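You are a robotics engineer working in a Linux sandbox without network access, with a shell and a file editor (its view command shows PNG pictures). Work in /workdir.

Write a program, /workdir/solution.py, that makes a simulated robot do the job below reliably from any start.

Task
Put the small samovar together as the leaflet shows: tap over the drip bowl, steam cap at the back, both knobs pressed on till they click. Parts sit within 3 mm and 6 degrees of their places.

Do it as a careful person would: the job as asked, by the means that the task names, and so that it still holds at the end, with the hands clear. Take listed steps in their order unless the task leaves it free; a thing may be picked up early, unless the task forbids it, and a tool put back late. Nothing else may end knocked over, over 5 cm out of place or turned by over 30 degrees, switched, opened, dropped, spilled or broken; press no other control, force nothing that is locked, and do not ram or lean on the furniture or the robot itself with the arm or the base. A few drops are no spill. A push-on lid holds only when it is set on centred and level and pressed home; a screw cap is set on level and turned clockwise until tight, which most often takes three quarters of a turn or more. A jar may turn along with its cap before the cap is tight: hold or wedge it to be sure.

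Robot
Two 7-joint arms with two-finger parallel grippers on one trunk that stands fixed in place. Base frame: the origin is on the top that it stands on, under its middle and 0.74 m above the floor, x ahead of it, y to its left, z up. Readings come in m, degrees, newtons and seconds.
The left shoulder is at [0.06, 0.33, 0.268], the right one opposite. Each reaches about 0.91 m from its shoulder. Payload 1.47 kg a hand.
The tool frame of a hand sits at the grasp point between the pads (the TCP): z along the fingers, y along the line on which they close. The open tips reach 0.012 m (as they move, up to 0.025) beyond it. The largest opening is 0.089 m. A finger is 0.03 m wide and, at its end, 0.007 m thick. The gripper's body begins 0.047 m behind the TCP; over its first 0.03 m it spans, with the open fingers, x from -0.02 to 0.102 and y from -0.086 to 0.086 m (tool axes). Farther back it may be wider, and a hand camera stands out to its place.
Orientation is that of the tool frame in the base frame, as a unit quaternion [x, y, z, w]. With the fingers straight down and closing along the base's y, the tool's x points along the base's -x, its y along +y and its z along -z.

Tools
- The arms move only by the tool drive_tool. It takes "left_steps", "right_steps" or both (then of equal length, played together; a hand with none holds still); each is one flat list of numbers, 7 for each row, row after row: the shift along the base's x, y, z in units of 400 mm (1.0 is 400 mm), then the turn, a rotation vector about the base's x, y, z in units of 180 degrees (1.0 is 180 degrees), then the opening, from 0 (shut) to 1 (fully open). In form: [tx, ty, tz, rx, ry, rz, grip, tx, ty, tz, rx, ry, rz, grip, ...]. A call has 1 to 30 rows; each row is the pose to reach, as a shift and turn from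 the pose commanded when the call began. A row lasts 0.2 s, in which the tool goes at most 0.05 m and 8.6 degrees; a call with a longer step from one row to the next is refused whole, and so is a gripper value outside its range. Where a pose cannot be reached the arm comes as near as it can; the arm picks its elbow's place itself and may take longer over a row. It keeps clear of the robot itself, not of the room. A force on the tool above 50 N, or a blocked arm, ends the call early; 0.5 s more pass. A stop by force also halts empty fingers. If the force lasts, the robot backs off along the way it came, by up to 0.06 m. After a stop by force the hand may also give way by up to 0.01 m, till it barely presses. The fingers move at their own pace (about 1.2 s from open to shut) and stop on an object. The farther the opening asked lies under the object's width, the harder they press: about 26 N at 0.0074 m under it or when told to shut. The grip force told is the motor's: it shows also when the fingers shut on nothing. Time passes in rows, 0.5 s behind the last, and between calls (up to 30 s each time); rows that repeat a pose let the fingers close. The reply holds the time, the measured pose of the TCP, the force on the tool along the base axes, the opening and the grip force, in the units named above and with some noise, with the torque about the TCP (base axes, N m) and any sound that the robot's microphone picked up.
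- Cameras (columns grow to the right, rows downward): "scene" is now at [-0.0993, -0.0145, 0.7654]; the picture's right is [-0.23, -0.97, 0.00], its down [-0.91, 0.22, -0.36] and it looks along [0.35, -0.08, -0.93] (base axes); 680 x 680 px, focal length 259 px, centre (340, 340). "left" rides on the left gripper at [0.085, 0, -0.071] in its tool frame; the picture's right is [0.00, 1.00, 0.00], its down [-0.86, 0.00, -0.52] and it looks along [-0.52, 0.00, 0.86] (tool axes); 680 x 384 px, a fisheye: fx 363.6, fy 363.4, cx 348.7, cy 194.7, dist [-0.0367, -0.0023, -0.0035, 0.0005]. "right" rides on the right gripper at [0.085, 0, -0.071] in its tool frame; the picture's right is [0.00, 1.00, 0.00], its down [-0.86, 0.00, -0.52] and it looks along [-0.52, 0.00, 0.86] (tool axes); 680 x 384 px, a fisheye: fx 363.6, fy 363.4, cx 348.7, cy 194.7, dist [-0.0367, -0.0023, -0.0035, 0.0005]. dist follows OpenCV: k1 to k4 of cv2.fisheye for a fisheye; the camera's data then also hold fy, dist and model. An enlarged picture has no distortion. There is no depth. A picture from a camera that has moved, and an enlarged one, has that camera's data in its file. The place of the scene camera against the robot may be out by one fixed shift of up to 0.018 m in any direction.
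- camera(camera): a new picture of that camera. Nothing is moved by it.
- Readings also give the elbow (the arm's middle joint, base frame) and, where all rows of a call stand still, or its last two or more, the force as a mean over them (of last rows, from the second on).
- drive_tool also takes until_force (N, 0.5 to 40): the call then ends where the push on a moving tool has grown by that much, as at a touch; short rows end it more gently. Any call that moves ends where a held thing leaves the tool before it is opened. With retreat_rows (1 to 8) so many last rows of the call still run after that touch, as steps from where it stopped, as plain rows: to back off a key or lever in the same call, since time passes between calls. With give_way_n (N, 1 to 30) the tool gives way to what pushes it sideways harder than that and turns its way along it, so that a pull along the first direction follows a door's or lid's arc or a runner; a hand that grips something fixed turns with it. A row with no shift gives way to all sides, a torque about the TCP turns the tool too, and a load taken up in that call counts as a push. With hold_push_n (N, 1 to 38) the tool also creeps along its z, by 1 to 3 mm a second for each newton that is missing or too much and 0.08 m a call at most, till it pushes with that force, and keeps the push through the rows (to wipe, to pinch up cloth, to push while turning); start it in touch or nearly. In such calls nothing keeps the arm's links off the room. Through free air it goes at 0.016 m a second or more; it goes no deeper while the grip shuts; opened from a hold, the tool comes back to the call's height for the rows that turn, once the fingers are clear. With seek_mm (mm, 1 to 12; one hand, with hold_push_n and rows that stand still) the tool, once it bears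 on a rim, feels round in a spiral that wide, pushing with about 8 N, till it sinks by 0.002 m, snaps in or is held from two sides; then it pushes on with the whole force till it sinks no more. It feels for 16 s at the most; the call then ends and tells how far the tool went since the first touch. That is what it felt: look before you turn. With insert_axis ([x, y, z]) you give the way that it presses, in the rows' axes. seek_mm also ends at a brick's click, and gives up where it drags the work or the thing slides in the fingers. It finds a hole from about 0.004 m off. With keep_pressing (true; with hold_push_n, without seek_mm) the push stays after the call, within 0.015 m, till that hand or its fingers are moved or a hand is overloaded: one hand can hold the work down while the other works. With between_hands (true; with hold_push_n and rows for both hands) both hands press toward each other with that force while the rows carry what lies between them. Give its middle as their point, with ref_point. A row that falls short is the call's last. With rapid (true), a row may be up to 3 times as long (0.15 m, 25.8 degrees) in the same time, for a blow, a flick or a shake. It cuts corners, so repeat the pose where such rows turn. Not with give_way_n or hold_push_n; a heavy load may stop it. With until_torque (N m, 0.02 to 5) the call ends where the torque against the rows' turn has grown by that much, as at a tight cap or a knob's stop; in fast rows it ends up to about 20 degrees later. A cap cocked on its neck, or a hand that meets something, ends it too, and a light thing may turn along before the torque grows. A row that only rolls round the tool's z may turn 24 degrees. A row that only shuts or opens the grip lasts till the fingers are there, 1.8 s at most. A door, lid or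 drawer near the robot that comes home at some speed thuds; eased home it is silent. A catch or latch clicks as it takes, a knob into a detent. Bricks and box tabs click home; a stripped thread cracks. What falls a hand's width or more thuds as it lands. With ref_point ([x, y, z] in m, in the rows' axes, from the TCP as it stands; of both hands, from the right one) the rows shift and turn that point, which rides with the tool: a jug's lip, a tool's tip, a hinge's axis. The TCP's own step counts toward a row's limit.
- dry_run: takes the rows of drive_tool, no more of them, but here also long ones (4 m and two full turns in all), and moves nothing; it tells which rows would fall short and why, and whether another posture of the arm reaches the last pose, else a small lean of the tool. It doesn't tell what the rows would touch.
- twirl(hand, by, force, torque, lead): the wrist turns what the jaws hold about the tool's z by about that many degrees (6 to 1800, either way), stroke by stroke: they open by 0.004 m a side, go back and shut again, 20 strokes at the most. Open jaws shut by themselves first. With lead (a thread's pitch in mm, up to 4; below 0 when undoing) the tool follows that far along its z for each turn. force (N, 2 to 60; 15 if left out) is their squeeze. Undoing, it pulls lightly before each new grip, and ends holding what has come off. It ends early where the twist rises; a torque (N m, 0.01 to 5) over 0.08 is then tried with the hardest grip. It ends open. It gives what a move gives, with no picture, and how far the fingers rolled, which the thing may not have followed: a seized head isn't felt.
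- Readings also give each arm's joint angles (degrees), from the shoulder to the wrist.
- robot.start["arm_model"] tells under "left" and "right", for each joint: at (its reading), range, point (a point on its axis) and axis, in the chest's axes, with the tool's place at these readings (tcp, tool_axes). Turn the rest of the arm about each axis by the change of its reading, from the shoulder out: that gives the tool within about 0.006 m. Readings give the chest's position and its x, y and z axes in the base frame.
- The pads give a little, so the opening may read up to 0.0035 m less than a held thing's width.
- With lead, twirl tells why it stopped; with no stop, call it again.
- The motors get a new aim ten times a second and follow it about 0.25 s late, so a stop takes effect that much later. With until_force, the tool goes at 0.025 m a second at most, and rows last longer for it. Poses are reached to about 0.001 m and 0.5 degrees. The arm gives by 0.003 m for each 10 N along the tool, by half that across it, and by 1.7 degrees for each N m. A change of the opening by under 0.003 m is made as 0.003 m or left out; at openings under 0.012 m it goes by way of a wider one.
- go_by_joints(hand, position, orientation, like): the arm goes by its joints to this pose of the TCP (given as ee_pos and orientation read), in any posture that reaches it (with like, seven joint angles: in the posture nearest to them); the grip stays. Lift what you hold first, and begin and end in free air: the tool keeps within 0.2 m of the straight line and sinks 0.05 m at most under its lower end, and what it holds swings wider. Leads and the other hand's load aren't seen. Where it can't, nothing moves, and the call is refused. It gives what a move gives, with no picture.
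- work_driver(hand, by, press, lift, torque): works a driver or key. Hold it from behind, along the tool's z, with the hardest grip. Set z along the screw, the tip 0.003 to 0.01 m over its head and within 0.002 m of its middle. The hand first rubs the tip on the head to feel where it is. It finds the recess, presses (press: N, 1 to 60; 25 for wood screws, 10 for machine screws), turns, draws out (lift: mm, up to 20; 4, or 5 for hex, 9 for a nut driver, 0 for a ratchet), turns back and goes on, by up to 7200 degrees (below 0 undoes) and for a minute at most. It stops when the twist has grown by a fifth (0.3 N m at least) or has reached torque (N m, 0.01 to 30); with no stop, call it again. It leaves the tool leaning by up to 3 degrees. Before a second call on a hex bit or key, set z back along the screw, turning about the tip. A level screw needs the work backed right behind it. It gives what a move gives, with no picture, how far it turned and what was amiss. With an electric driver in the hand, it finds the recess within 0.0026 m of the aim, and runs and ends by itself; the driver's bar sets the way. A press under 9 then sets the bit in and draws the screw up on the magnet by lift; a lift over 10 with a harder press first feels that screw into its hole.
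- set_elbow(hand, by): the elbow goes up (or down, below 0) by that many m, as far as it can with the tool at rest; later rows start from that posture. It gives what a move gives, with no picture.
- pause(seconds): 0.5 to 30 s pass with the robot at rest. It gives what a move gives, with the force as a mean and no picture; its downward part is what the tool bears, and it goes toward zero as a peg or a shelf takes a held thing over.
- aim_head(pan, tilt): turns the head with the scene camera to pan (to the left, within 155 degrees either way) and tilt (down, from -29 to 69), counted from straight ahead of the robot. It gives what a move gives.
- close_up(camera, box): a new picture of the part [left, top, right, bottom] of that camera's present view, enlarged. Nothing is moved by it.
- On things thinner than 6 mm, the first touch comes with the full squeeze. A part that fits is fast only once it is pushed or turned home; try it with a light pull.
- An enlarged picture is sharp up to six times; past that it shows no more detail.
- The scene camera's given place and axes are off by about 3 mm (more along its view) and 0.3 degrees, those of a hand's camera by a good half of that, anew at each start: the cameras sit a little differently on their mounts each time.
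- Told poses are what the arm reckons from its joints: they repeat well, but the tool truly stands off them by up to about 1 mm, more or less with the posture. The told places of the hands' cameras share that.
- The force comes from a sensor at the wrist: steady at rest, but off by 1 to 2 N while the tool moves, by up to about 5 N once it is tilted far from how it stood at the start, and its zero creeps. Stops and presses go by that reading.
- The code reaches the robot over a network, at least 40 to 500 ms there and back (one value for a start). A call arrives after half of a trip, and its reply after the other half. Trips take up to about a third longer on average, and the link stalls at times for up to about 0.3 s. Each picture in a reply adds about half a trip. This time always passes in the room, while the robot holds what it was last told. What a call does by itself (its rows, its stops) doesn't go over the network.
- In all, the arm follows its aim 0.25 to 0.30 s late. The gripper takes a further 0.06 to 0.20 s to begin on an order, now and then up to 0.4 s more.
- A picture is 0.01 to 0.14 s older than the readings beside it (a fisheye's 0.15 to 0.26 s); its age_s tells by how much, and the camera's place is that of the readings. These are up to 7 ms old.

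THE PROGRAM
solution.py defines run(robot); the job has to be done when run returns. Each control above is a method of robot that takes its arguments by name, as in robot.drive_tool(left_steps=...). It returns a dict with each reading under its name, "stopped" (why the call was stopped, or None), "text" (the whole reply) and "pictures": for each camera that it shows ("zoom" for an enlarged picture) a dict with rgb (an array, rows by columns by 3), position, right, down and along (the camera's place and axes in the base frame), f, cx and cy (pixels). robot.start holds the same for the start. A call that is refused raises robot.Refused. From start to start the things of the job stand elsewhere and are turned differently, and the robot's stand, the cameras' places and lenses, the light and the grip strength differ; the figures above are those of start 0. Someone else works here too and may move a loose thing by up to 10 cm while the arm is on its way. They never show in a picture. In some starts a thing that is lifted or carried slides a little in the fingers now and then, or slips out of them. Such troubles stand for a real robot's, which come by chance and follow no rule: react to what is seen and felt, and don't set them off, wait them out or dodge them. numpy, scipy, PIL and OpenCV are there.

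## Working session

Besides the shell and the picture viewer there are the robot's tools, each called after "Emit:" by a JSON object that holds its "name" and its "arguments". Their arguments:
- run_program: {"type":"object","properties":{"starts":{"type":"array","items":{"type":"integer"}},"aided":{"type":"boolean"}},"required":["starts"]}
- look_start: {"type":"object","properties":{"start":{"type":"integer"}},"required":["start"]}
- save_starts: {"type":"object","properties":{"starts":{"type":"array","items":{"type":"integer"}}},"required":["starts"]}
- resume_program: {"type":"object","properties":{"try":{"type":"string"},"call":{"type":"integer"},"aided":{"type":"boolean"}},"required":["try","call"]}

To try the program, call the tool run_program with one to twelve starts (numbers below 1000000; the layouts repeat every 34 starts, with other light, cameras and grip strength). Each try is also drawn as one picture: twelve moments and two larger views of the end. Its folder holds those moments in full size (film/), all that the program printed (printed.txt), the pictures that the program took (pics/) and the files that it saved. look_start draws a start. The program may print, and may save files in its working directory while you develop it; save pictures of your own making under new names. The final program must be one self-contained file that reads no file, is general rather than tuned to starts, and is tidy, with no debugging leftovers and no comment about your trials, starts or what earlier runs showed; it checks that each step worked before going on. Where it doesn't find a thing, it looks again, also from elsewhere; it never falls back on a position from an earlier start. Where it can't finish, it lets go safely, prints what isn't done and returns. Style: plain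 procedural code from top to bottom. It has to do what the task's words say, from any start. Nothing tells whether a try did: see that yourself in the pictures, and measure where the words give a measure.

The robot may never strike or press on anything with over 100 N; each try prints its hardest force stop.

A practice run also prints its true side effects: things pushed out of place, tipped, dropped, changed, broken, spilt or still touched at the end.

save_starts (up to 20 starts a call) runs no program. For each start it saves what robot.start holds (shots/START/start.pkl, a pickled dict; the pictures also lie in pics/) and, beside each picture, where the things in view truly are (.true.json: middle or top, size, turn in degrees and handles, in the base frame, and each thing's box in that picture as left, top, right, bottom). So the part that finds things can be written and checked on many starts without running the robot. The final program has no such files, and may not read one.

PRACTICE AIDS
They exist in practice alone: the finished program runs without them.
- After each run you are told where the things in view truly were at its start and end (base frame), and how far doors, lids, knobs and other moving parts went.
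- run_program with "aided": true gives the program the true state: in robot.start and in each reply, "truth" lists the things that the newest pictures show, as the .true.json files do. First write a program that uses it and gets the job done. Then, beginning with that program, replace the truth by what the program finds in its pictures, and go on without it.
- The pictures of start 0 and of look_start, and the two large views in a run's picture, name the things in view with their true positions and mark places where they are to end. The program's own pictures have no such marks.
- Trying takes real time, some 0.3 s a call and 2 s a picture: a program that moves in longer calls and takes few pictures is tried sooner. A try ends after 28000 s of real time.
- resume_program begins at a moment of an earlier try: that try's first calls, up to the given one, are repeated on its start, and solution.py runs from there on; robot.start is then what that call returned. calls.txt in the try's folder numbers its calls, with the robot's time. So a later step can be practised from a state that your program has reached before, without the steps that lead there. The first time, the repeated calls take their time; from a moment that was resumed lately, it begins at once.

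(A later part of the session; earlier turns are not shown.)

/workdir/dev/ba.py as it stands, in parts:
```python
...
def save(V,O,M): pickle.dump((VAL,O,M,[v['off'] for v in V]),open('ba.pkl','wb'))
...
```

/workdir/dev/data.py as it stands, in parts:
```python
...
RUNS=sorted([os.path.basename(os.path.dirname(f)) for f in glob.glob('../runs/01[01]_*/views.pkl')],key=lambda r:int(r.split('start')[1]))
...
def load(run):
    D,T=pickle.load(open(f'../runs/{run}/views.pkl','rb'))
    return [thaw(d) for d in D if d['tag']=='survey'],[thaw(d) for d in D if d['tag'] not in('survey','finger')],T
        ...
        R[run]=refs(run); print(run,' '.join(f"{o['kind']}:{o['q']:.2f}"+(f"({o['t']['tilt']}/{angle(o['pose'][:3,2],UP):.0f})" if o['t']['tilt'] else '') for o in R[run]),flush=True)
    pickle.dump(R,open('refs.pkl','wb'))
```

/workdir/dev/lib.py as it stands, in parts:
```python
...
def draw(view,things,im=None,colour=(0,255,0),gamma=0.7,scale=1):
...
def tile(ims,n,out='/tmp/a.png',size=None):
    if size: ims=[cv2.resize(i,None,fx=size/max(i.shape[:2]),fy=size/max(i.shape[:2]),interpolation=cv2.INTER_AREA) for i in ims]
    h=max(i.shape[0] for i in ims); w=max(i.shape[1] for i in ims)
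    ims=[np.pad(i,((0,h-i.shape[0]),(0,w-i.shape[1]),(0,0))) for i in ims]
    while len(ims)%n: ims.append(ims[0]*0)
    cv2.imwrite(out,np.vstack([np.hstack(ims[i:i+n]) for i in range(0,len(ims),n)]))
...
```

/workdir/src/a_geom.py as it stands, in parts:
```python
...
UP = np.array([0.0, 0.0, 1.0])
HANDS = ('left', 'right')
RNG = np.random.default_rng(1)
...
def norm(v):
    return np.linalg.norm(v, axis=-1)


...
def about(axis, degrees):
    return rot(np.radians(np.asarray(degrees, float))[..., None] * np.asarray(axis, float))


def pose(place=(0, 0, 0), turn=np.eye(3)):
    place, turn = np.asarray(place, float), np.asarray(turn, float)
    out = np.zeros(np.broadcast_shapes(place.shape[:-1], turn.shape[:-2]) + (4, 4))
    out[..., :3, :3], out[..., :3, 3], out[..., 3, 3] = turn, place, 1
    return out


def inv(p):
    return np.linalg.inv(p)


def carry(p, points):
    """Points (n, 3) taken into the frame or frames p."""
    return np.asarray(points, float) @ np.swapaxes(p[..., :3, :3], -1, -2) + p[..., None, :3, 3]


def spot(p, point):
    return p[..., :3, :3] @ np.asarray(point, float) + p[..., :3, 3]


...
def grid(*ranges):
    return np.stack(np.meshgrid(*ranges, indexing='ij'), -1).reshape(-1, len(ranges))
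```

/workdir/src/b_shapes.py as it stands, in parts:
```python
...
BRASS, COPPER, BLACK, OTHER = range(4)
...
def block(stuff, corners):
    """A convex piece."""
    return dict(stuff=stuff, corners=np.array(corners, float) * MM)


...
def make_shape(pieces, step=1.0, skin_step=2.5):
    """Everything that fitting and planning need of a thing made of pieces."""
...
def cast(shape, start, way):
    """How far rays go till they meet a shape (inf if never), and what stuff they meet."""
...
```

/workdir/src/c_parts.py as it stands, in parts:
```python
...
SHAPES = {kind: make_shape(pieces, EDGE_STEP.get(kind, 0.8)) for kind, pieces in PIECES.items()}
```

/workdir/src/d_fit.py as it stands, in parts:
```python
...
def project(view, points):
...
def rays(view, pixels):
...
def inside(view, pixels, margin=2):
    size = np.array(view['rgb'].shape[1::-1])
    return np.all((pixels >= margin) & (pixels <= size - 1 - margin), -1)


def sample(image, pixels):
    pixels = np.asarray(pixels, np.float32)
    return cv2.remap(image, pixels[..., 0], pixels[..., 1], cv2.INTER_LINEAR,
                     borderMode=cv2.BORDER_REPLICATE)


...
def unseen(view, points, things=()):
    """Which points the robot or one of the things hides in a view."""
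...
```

```bash
cd /workdir/dev; cat > col.py <<'E'
from data import *
R=pickle.load(open('refs.pkl','rb')); rows=[]
def feats(rgb):
    L=np.log(rgb.astype(float)+10); return np.stack([L[...,0]-L[...,1],L[...,2]-L[...,1],L[...,1]],-1)
for run in RUNS:
    S,C,T=load(run); things=[(SHAPES[o['kind']],o['pose']) for o in R[run]]; ly=[t for t in T if 'leaflet' in t['name']][0]['centre']; boards=[t for t in T if 'board' in t['name']]
    line=[]
    for v in S+C:
        h,w=v['rgb'].shape[:2]; st=2 if v['tag']=='survey' else 6
        px=grid(np.arange(2,w-2,st),np.arange(2,h-2,st)); way=rays(v,px); eye=v['camera'][:3,3]
        P=eye+way*(-eye[2]/np.minimum(way[:,2],-1e-3))[:,None]
        ok=(P[:,0]>.05)&(P[:,0]<ly[0]-.11)&(np.abs(P[:,1]-ly[1])<.5)&~unseen(v,P)
        px,way,P=px[ok],way[ok],P[ok]
        if len(px)<300: continue
        far=np.full(len(px),np.inf); lab=np.full(len(px),4)
        for b in boards: lab[(np.abs((P-b['centre'])@about(UP,b['yaw']))[:,:2]<[.13,.15]).all(1)]=5
        for s,p in things:
            q=inv(p); e=spot(q,eye); wl=way@q[:3,:3].T; near=np.flatnonzero(norm(np.cross(s['middle']-e,wl))<s['radius'])
            d,k=cast(s,e,wl[near]); b=d<far[near]; far[near[b]]=d[b]; lab[near[b]]=k[b]
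        F=feats(v['image'][px[:,1],px[:,0]]); ref=np.median(F[lab>=4],0)
        rows.append(np.c_[F-ref,lab,np.full(len(lab),v['tag']=='survey')][RNG.random(len(lab))<np.where(lab>=4,.05,1 if v['tag']=='survey' else .2)])
        line.append((v['hand'],v['tag']=='survey',*np.median(F[lab==4],0),*np.median(F[lab==5],0)))
    for h in HANDS:
        a=np.array([l[2:] for l in line if l[0]==h and l[1]]); b=np.array([l[2:] for l in line if l[0]==h and not l[1]])
        print(run,h,np.nanmean(a,0)[:3].round(2),np.nanstd(a,0)[:3].round(2),'board-table',np.nanmean(a[:,3:]-a[:,:3],0).round(3),'close',np.nanmean(b,0)[:3].round(2),np.nanstd(b,0)[:3].round(2))
X=np.vstack(rows); np.save('col.npy',X)
cols=[(0,200,255),(0,0,255),(255,255,255),(255,0,255),(0,160,0),(255,128,0)]
ims=[]
for a,b,ra,rb in((0,1,(-.4,1.2),(-1.6,.6)),(2,1,(-2.4,.8),(-1.6,.6)),(2,0,(-2.4,.8),(-.4,1.2))):
  im=np.zeros((640,640,3))
  for k in(0,1,2,4,5):
    Y=X[X[:,3]==k]; H=np.histogram2d(Y[:,b],Y[:,a],640//2,[rb,ra])[0]/len(Y); H=cv2.resize(np.clip(np.log10(H/3e-6+1)/3,0,1),(640,640)); im+=H[...,None]*cols[k]
  im=np.clip(im,0,255).astype(np.uint8)
  for t in np.arange(-2.4,1.3,.2):
    x=int((t-ra[0])/(ra[1]-ra[0])*640); y=int((t-rb[0])/(rb[1]-rb[0])*640); cv2.putText(im,f'{t:.1f}',(x-10,635),0,.35,(255,255,255)); cv2.putText(im,f'{t:.1f}',(0,y+4),0,.35,(255,255,255))
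  ims.append(im)
tile(ims,3)
E
python3 col.py 2>/dev/null | awk 'NR%3==0'
```

```text
011_start1 left [ 0.21 -0.3   5.23] [0.   0.01 0.02] board-table [-0.05   0.036  0.096] close [ 0.2  -0.29  5.22] [0.01 0.02 0.09]
011_start2 right [ 0.19 -0.27  5.15] [0.   0.01 0.06] board-table [-0.041  0.021  0.085] close [ 0.18 -0.26  5.03] [0.02 0.01 0.13]
011_start4 left [ 0.13 -0.23  5.34] [0.   0.01 0.09] board-table [-0.05   0.033  0.076] close [ 0.13 -0.22  5.15] [0.   0.01 0.07]
011_start6 right [ 0.16 -0.3   5.13] [0.   0.   0.07] board-table [-0.045  0.023  0.103] close [ 0.16 -0.3   5.04] [0.01 0.02 0.1 ]
011_start8 left [ 0.26 -0.36  5.06] [0.   0.01 0.02] board-table [-0.051  0.043  0.078] close [ 0.25 -0.35  5.05] [0.01 0.01 0.08]
011_start9 right [ 0.18 -0.32  5.09] [0.   0.01 0.07] board-table [-0.041  0.018  0.079] close [ 0.19 -0.33  4.88] [0.01 0.01 0.26]
011_start12 left [ 0.14 -0.24  5.1 ] [0.   0.01 0.04] board-table [-0.045  0.033  0.084] close [ 0.13 -0.23  5.05] [0.   0.01 0.04]
011_start13 right [ 0.19 -0.28  5.08] [0.   0.01 0.05] board-table [-0.043  0.024  0.113] close [ 0.19 -0.28  4.88] [0.01 0.01 0.22]
010_start18 left [ 0.17 -0.3   5.24] [0.   0.01 0.04] board-table [-0.047  0.04   0.139] close [ 0.17 -0.3   5.19] [0.   0.01 0.06]
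```

View /tmp/a.png

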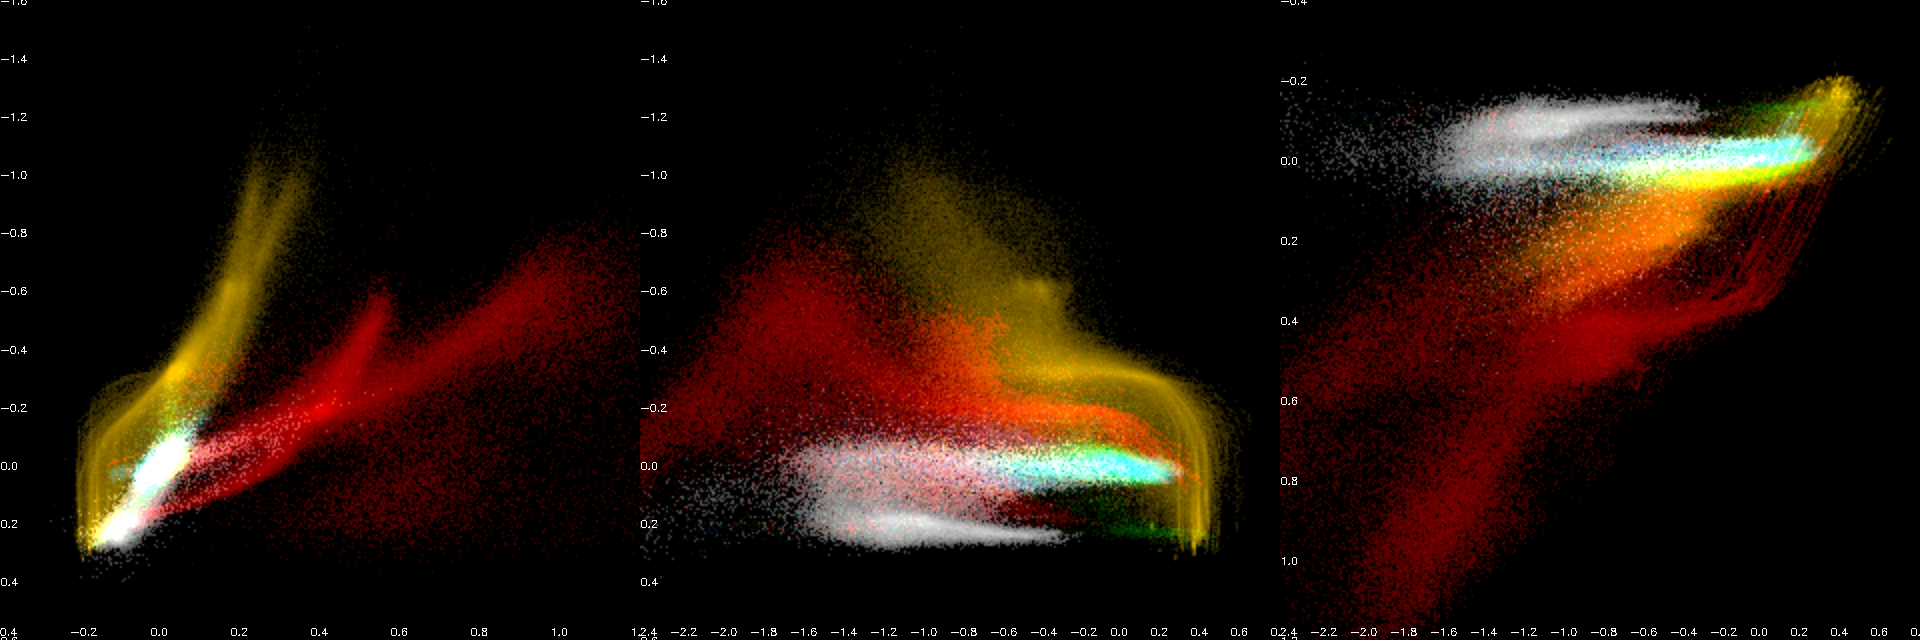

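```bash
cd /workdir/dev; cat > t4.py <<'E'
from data import *
ims=[]
LE=make_shape([block(OTHER,[(x,y,z) for x in(-210,210) for y,z in((-96.5,0),(37.5,265),(96.5,0))])],8,10)
for run,ids in(('010_start0',[3,7]),('011_start8',[1,5])):
    S,C,T=load(run); t=[t for t in T if 'leaflet' in t['name']][0]; p=pose([*t['centre'][:2],0],about(UP,t['yaw']))
    for i in ids: ims.append(draw(S[i],[(LE,p)],scale=1.4,gamma=.8))
tile(ims,2)
# board-frame mosaics
out=[]
for name,h in(('tank board',.022),('parts board',.03)):
    acc=[]
    for run in RUNS:
        S,C,T=load(run); t=[t for t in T if name in t['name']][0]; p=pose([*t['centre'][:2],0],about(UP,t['yaw']))
        G=grid(np.arange(.17,-.17,-.0005),np.arange(-.15,.15,.0005),[h])[:,[1,0,2]]; P=carry(p,G)
        for v in S:
            if norm(v['camera'][:2,3]-p[:2,3])<.25:
                u=project(v,P).reshape(680,600,2); im=sample(v['image'],u); im[~inside(v,u)]=np.nan; acc.append((im/np.nanmedian(im,(0,1))).astype(np.float16)[...,1])
    out.append(np.clip((np.nanmedian(np.array(acc,np.float32),0)-1)*500+128,0,255).astype(np.uint8))
cv2.imwrite('/tmp/b.png',np.hstack(out))
E
python3 t4.py 2>/dev/null
```

```text
(no output)
```

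View /tmp/a.png

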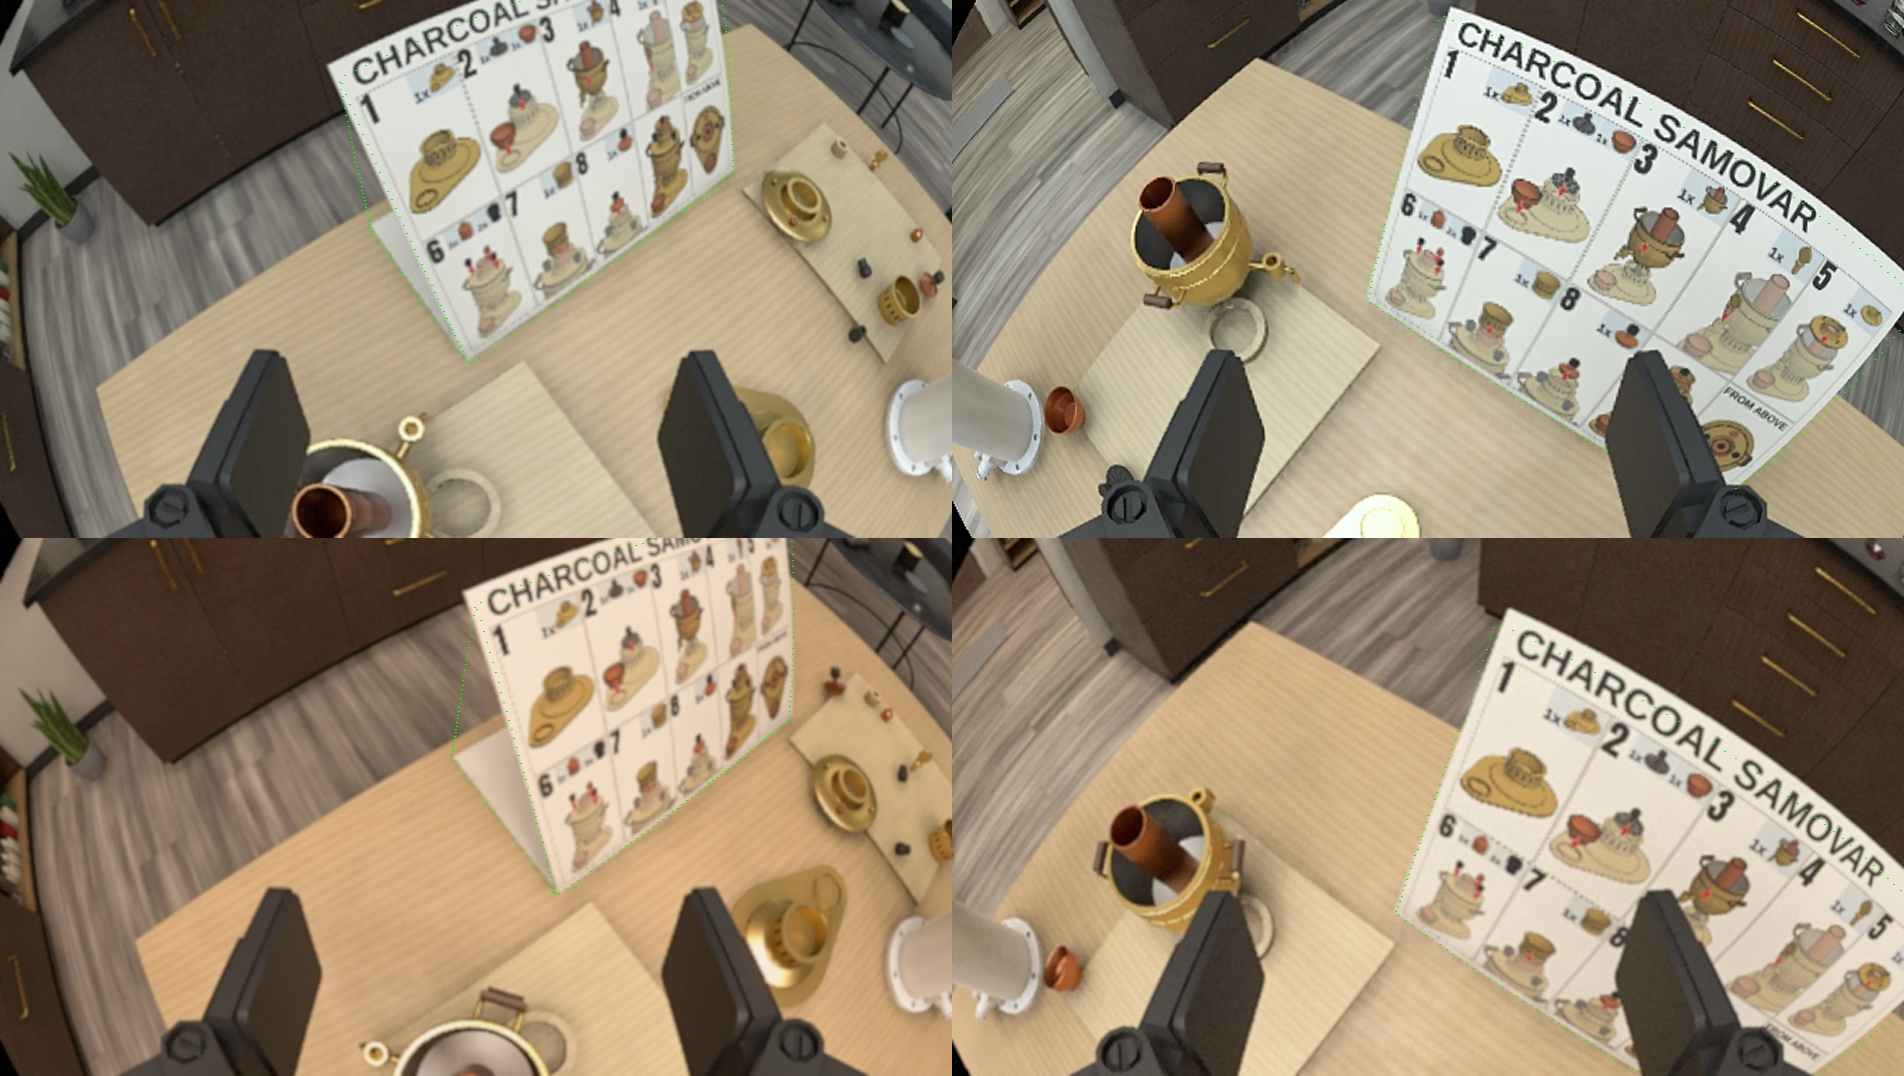

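View /tmp/b.png

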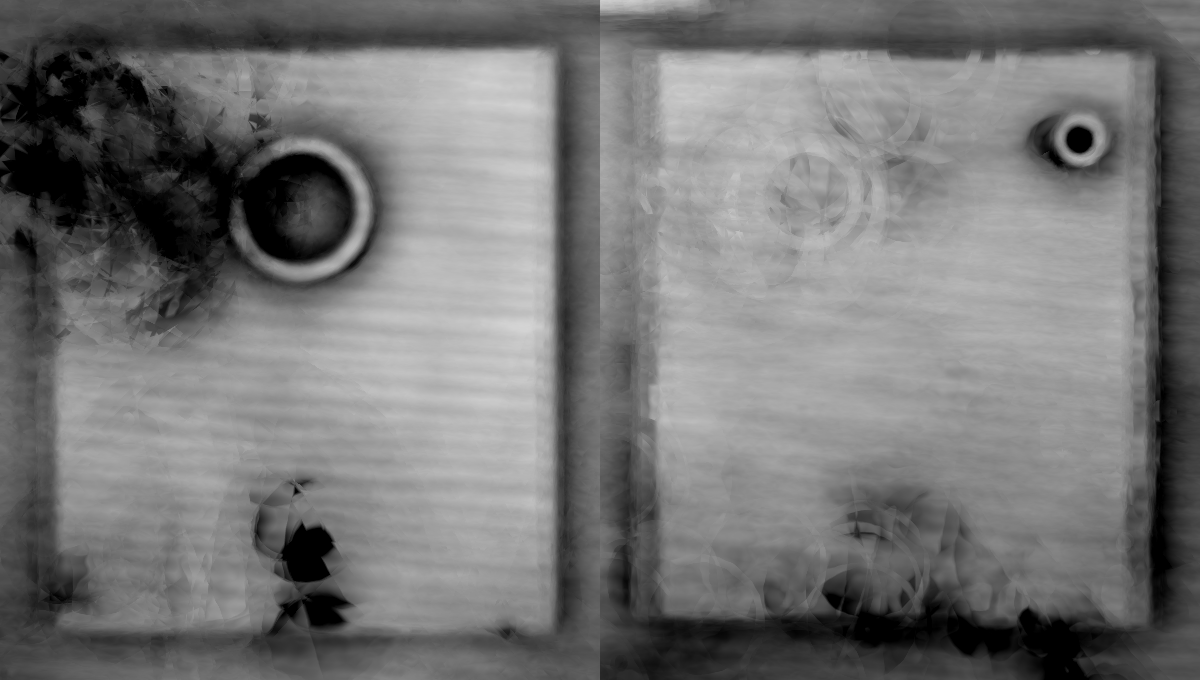

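```bash
cd /workdir && wc -l src/*.py dev/*.py && cat src/a_geom.py src/b_shapes.py src/c_parts.py
```

```text
   96 src/a_geom.py
  156 src/b_shapes.py
   58 src/c_parts.py
  141 src/d_fit.py
  226 src/f_arm.py
   88 src/g_move.py
  104 src/h_look.py
  116 dev/ba.py
    9 dev/ba_show.py
   63 dev/base.py
   37 dev/col.py
   29 dev/data.py
   42 dev/kin.py
   21 dev/lib.py
   22 dev/ortho.py
   51 dev/parts_tpl.py
   11 dev/sheet.py
   17 dev/t1.py
    7 dev/t2.py
   10 dev/t3.py
   19 dev/t4.py
   50 dev/x_survey.py
   50 dev/x_views.py
 1423 total
"""Puts the small samovar together as its leaflet shows.

Every part has a measured shape model. The models are fitted to the pictures of the hand
cameras, grasps and arm paths are planned against them, and each part is set in by touch.
Lengths are in metres and angles in degrees unless a name says otherwise. A pose is a 4 x 4
matrix. A part's own z is its axis, with z = 0 at its underside; the tap points along its -y.
"""
import numpy as np
import cv2
from scipy.spatial import ConvexHull, cKDTree
from scipy.spatial.transform import Rotation

MM = 0.001
UP = np.array([0.0, 0.0, 1.0])
HANDS = ('left', 'right')
RNG = np.random.default_rng(1)


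# ---------------------------------------------------------------- geometry

def unit(v):
    v = np.asarray(v, float)
    return v / (np.linalg.norm(v, axis=-1, keepdims=True) + 1e-12)


def norm(v):
    return np.linalg.norm(v, axis=-1)


def rot(vector):
    """Rotation matrices of rotation vectors in radians."""
    return Rotation.from_rotvec(np.asarray(vector, float)).as_matrix()


def rotvec(matrix):
    return Rotation.from_matrix(matrix).as_rotvec()


def about(axis, degrees):
    return rot(np.radians(np.asarray(degrees, float))[..., None] * np.asarray(axis, float))


def pose(place=(0, 0, 0), turn=np.eye(3)):
    place, turn = np.asarray(place, float), np.asarray(turn, float)
    out = np.zeros(np.broadcast_shapes(place.shape[:-1], turn.shape[:-2]) + (4, 4))
    out[..., :3, :3], out[..., :3, 3], out[..., 3, 3] = turn, place, 1
    return out


def inv(p):
    return np.linalg.inv(p)


def carry(p, points):
    """Points (n, 3) taken into the frame or frames p."""
    return np.asarray(points, float) @ np.swapaxes(p[..., :3, :3], -1, -2) + p[..., None, :3, 3]


def spot(p, point):
    return p[..., :3, :3] @ np.asarray(point, float) + p[..., :3, 3]


def shifted(p, by):
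    return pose(p[..., :3, 3] + by, p[..., :3, :3])


def angle(a, b):
    return np.degrees(np.arccos(np.clip(np.sum(unit(a) * unit(b), -1), -1, 1)))


def turn_between(a, b):
    return np.degrees(norm(rotvec(a[..., :3, :3] @ np.swapaxes(b[..., :3, :3], -1, -2))))


def swing(a, b):
    """The smallest rotation that takes direction a to direction b."""
    a, b = unit(a), unit(b)
    return rot(unit(np.cross(a, b + [1e-7, 2e-7, 0])) * np.radians(angle(a, b))[..., None])


def heading(p):
    return np.degrees(np.arctan2(p[1, 0] - p[0, 1], p[0, 0] + p[1, 1]))


def wrap(degrees, period=360):
    return (degrees + period / 2) % period - period / 2


def sphere_points(count):
    i = np.arange(count) + 0.5
    z, a = 1 - 2 * i / count, i * np.pi * (3 - 5 ** 0.5)
    return np.stack([np.sqrt(1 - z * z) * np.cos(a), np.sqrt(1 - z * z) * np.sin(a), z], 1)


def grid(*ranges):
    return np.stack(np.meshgrid(*ranges, indexing='ij'), -1).reshape(-1, len(ranges))
# ---------------------------------------------------------------- shapes (given in mm)

BRASS, COPPER, BLACK, OTHER = range(4)


def lathe(stuff, profile, at=(0, 0, 0), axis=UP):
    """A turned piece; its (radius, height) outline runs out along the bottom and then up.

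    stuff is given once, or for each stretch of the outline.
    """
    return dict(stuff=np.broadcast_to(stuff, len(profile) - 1), profile=np.array(profile) * MM,
                frame=pose(np.array(at) * MM, swing(UP, axis)))


def rod(stuff, a, b, radius):
    d = np.subtract(b, a)
    return lathe(stuff, [(0, 0), (radius, 0), (radius, norm(d)), (0, norm(d))], a, d)


def block(stuff, corners):
    """A convex piece."""
    return dict(stuff=stuff, corners=np.array(corners, float) * MM)


def box(stuff, xs, ys, zs):
    return block(stuff, grid(xs, ys, zs))


def disc_points(radius, y, heights):
    return [(radius * np.cos(a), y + radius * np.sin(a), z) for z in heights
            for a in np.linspace(0, 2 * np.pi, 36, endpoint=False)]


def plate(half, round_off, top, length, ys):
    """Corners of a finger's plate, which ends top short of the tip."""
    return [(s * x, y, -z) for s in (-1, 1) for y in ys
            for x, z in ((half, length), (half, top + round_off), (half - round_off, top))]


def lathe_edges(piece, step):
    """Rows of point, tangent and the two face normals along a turned piece's rims."""
    profile, frame = piece['profile'], piece['frame']
    side = unit(np.diff(profile, axis=0))[:, ::-1] * [1, -1]
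    closed = np.allclose(profile[0], profile[-1])
    rows = []
    for i in range(0 if closed else 1, len(profile) - 1):
        r, z = profile[i]
        a = np.linspace(0, 2 * np.pi, max(16, int(2 * np.pi * r / step)), endpoint=False)
        out = np.stack([np.cos(a), np.sin(a), 0 * a], 1)
        normals = [out * n[0] + UP * n[1] for n in (side[i - 1], side[i])]
        rows.append(np.stack([out * r + UP * z, np.cross(UP, out)] + normals, 1))
    rows = np.concatenate(rows) @ frame[:3, :3].T
    rows[:, 0] += frame[:3, 3]
    return rows


def block_edges(hull, step):
    rows = []
    for i, near in enumerate(hull.neighbors):
        for j in near[near > i]:
            normals = hull.equations[[i, j], :3]
            if angle(*normals) > 1:
                a, b = hull.points[np.intersect1d(hull.simplices[i], hull.simplices[j])]
                count = max(1, round(norm(b - a) / step))
                rows += [[a + (b - a) * (k + 0.5) / count, unit(b - a), *normals]
                         for k in range(count)]
    return np.array(rows)


def piece_skin(piece, step):
    """Points that cover a piece's surface about one step apart."""
    points = []
    if 'profile' in piece:
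        for p, q in zip(piece['profile'], piece['profile'][1:]):
            for r, z in np.linspace(p, q, int(norm(q - p) / step) + 2):
                a = np.linspace(0, 2 * np.pi, int(2 * np.pi * r / step) + 2)[1:]
                points.append(np.stack([r * np.cos(a), r * np.sin(a), z + 0 * a], 1))
        return carry(piece['frame'], np.concatenate(points))
    for a, b, c in piece['corners'][ConvexHull(piece['corners']).simplices]:
        w = grid(*[np.linspace(0, 1, int(norm(d) / step * 1.5) + 2) for d in (b - a, c - a)])
        points.append(a + w[w.sum(1) < 1.001] @ [b - a, c - a])
    return np.concatenate(points)


def make_shape(pieces, step=1.0, skin_step=2.5):
    """Everything that fitting and planning need of a thing made of pieces."""
    cones, blocks, edges = [], [], []
    for piece in pieces:
        if 'profile' in piece:
            frame, profile = piece['frame'], piece['profile']
            for (r0, z0), (r1, z1), stuff in zip(profile, profile[1:], piece['stuff']):
                rise = z1 - z0 if abs(z1 - z0) > 2e-5 else 2e-5
                cones.append([*spot(frame, [0, 0, z0]), *frame[:3, 2], r0, r1 - r0, rise, stuff])
            edges.append(lathe_edges(piece, step * MM))
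        else:
            hull = ConvexHull(piece['corners'])
            blocks.append((np.unique(hull.equations.round(7), axis=0), piece['stuff']))
            edges.append(block_edges(hull, step * MM))
    skin = np.concatenate([piece_skin(piece, skin_step * MM) for piece in pieces])
    skin = skin[np.unique(np.round(skin / (0.6 * skin_step * MM)), axis=0, return_index=True)[1]]
    middle = np.array([0, 0, (skin[:, 2].min() + skin[:, 2].max()) / 2])
    return dict(pieces=pieces, cones=np.array(cones).reshape(-1, 10), blocks=blocks,
                edges=np.concatenate(edges), step=step * MM, skin=skin, middle=middle,
                hull=skin[ConvexHull(skin).vertices], radius=norm(skin - middle).max())


def cast(shape, start, way):
    """How far rays go till they meet a shape (inf if never), and what stuff they meet."""
    start, way = np.broadcast_arrays(start, way)
    far, stuff = np.full(len(start), np.inf), np.full(len(start), OTHER)
    cones = shape['cones']
    if len(cones):
        base, axis, (r0, flare, rise) = cones[:, :3], cones[:, 3:6], cones[:, 6:9].T
        z, dz = start @ axis.T - np.sum(base * axis, 1), way @ axis.T
        pp = np.sum(start ** 2, 1)[:, None] - 2 * start @ base.T + np.sum(base ** 2, 1)
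        pw = np.sum(start * way, 1)[:, None] - way @ base.T
        r, dr = r0 + flare / rise * z, flare / rise * dz
        a, b, c = 1 - dz * dz - dr * dr + 1e-12, pw - z * dz - r * dr, pp - z * z - r * r
        root = b * b - a * c
        for sign in (-1, 1):
            t = (sign * np.sqrt(np.abs(root)) - b) / a
            share = (z + t * dz) / rise
            t = np.where((root > 0) & (t > 0) & (share >= 0) & (share <= 1), t, np.inf)
            stuff = np.where(t.min(1) < far, cones[t.argmin(1), 9].astype(int), stuff)
            far = np.minimum(far, t.min(1))
    for planes, kind in shape['blocks']:
        slope = way @ planes[:, :3].T + 1e-12
        t = -(start @ planes[:, :3].T + planes[:, 3]) / slope
        enter = np.maximum(np.where(slope < 0, t, -np.inf).max(1), 0)
        hit = (enter < np.where(slope > 0, t, np.inf).min(1)) & (enter < far)
        far, stuff = np.where(hit, enter, far), np.where(hit, kind, stuff)
    return far, stuff


def outline(shape, eye):
    """Points and tangents of the edges of a shape that show from the eye, in its own frame."""
    point, tangent, n1, n2 = shape['edges'].transpose(1, 0, 2)
    face1, face2 = (np.sum(n * (eye - point), 1) > 0 for n in (n1, n2))
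    keep = (face1 != face2) | (face1 & (np.sum(n1 * n2, 1) < 0.75))
    rows = [np.stack([point, tangent, unit(n1 + n2)], 1)[keep]]
    for *frame, r0, flare, rise, _ in shape['cones']:
        base, axis = np.array(frame[:3]), np.array(frame[3:])
        height = (eye - base) @ axis
        out = eye - base - height * axis
        cos = (r0 + flare / rise * height) / (norm(out) + 1e-9)
        if abs(cos) < 1 and rise > 0.3 * shape['step']:
            count = max(1, round(np.hypot(flare, rise) / shape['step']))
            share = (np.arange(count)[:, None] + 0.5) / count
            for sign in (-1, 1):
                way = unit(out) * cos + sign * np.cross(axis, unit(out)) * np.sqrt(1 - cos * cos)
                line = way * flare + axis * rise
                rows.append(np.stack(np.broadcast_arrays(
                    base + way * r0 + share * line, unit(line), unit(way * rise - axis * flare)), 1))
    point, tangent, normal = np.concatenate(rows).transpose(1, 0, 2)
    free = np.isinf(cast(shape, point + 0.15 * MM * normal, unit(eye - point))[0])
    return point[free], tangent[free]
TAP, BOWL_AT, STUD = 84, 96, 43
PIECES = {
    'foot': [
        block(BRASS, disc_points(70.6, 0, (1.6, 7.6)) + disc_points(32.6, -BOWL_AT, (1.6, 7.6))),
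        lathe(BRASS, [(51, 7.6), (49.8, 7.6), (49.8, 11.6), (31.2, 18.3), (31.2, 52.5), (33, 60),
                      (26.9, 60), (26.9, 34.3), (0, 34.3)]),
        lathe(BRASS, [(23, 7.6), (21.4, 7.6), (21.4, 11), (18.6, 11), (18.6, 7.6), (17, 7.6)],
              (0, -BOWL_AT, 0))],
    'grate': [
        lathe(BLACK, [(0, 0), (24.7, 0), (24.7, 4.85), (3.9, 4.85), (3.9, 20), (7.4, 21.85),
                      (7.4, 31.6), (6.85, 33.5), (0, 33.5)])],
    'bowl': [
        lathe(COPPER, [(0, 0), (17.7, 0), (17.5, 7), (25.6, 15.2), (27.8, 29.2), (26.6, 30.2),
                       (24, 17), (15.4, 3.5), (0, 3.5)])],
    'tank': [
        lathe([BRASS] * 9 + [OTHER] * 3 + [COPPER] * 3,
              [(17, 0), (24.5, 0), (26, 1.5), (26, 11), (36, 11), (52.3, 31.2), (57.9, 55), (58.1, 83),
               (55, 112), (50.75, 112), (53, 65), (49, 32.2), (19.45, 32.2), (19.45, 160),
               (17.5, 160), (17, 0)]),
        lathe(BRASS, [(0, 23), (3.9, 23), (9.1, 32), (10, 54.1), (6.05, 54.1), (6.05, 33), (0, 33)],
              (0, -TAP, 0)),
        rod(BRASS, (0, -56, 38.2), (0, -75, 38.2), 5),
        rod(BRASS, (0, -93, 37), (0, -101, 34.5), 3.35),
        rod(BRASS, (0, -101, 34.5), (0, -101.9, 16.3), 3.35)]
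    + [rod(OTHER, (s * 75.95, -14, 97.1), (s * 75.95, 14, 97.1), 5.55) for s in (-1, 1)]
    + [rod(BRASS, (s * a, y, p), (s * b, y, q), 2.2) for s in (-1, 1) for y in (-16, 16)
       for a, p, b, q in ((57, 81, 73.4, 86), (73.4, 86, 75.5, 100))],
    'plug': [
        lathe(BRASS, [(0, 0), (3.8, 0), (4.9, 1.5), (4.9, 20.5), (7.9, 20.5), (7.9, 23.45), (4, 26),
                      (0, 26)]),
        block(BRASS, [(s * x, y, z) for s in (-1, 1) for y in (-2.27, 2.27)
                      for x, z in ((3.8, 24.7), (13.4, 37.6), (9.9, 47.9), (0, 54))])],
    'cover': [
        lathe(BRASS, [(21.1, 0), (48.5, 0), (50, 1.5), (50, 6.2), (56.9, 6.2), (56.9, 9.25),
                      (29.7, 9.25), (27, 13), (27, 28.3), (21.1, 28.3), (21.1, 0)]),
        lathe(COPPER, [(4.9, 9), (4.9, 20), (3.75, 21.25), (0, 21.25)], (0, STUD, 0))]
    + [lathe(BRASS, [(2.95, 9), (2.95, 19.2), (1.9, 20.25), (0, 20.25)], (s * STUD, 0, 0))
       for s in (-1, 1)],
    'cap': [
        lathe(COPPER, [(0, 12), (5.3, 12), (5.3, 1), (6.25, 0), (8.9, 0), (8.9, 15.6), (2.9, 20),
                       (3.5, 22.7), (3, 23.7), (0, 23.7)])],
    'knob': [
        lathe(BLACK, [(0, 11), (3.2, 11), (3.2, 0.8), (4, 0), (6.95, 0), (7.4, 9.9), (9.55, 13.55),
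                      (9, 22.4), (5, 24.8), (0, 25)])],
    'crown': [
        lathe(BRASS, [(20.8, 0), (26, 0), (24.7, 13.2), (26.5, 30.2), (29.55, 39.8), (26.95, 39.8),
                      (23.45, 28), (21.7, 12.8), (20.8, 12.8), (20.8, 0)])],
    'damper': [
        lathe([COPPER] * 7 + [BLACK] * 5,
              [(0, 0), (14.5, 0), (15.6, 1), (15.6, 8.1), (19.85, 8.1), (19.85, 10.1), (3.95, 15.1),
               (3.95, 23.7), (5.3, 23.7), (8.85, 26.9), (8.85, 37.85), (7.15, 39.9), (0, 39.9)])],
    'finger': [
        block(OTHER, plate(14.6, 1.9, 1.1, 38, (0, 1.8))),
        block(OTHER, plate(15.95, 2.15, 0.5, 40, (1.8, 6.9))),
        box(OTHER, (-8.1, 8.1), (6.9, 13.7), (-40, -11.9))],
}
EDGE_STEP = {'foot': 3.0, 'tank': 2.5, 'cover': 2.0, 'bowl': 1.5, 'crown': 1.5, 'grate': 1.2}
SHAPES = {kind: make_shape(pieces, EDGE_STEP.get(kind, 0.8)) for kind, pieces in PIECES.items()}
```

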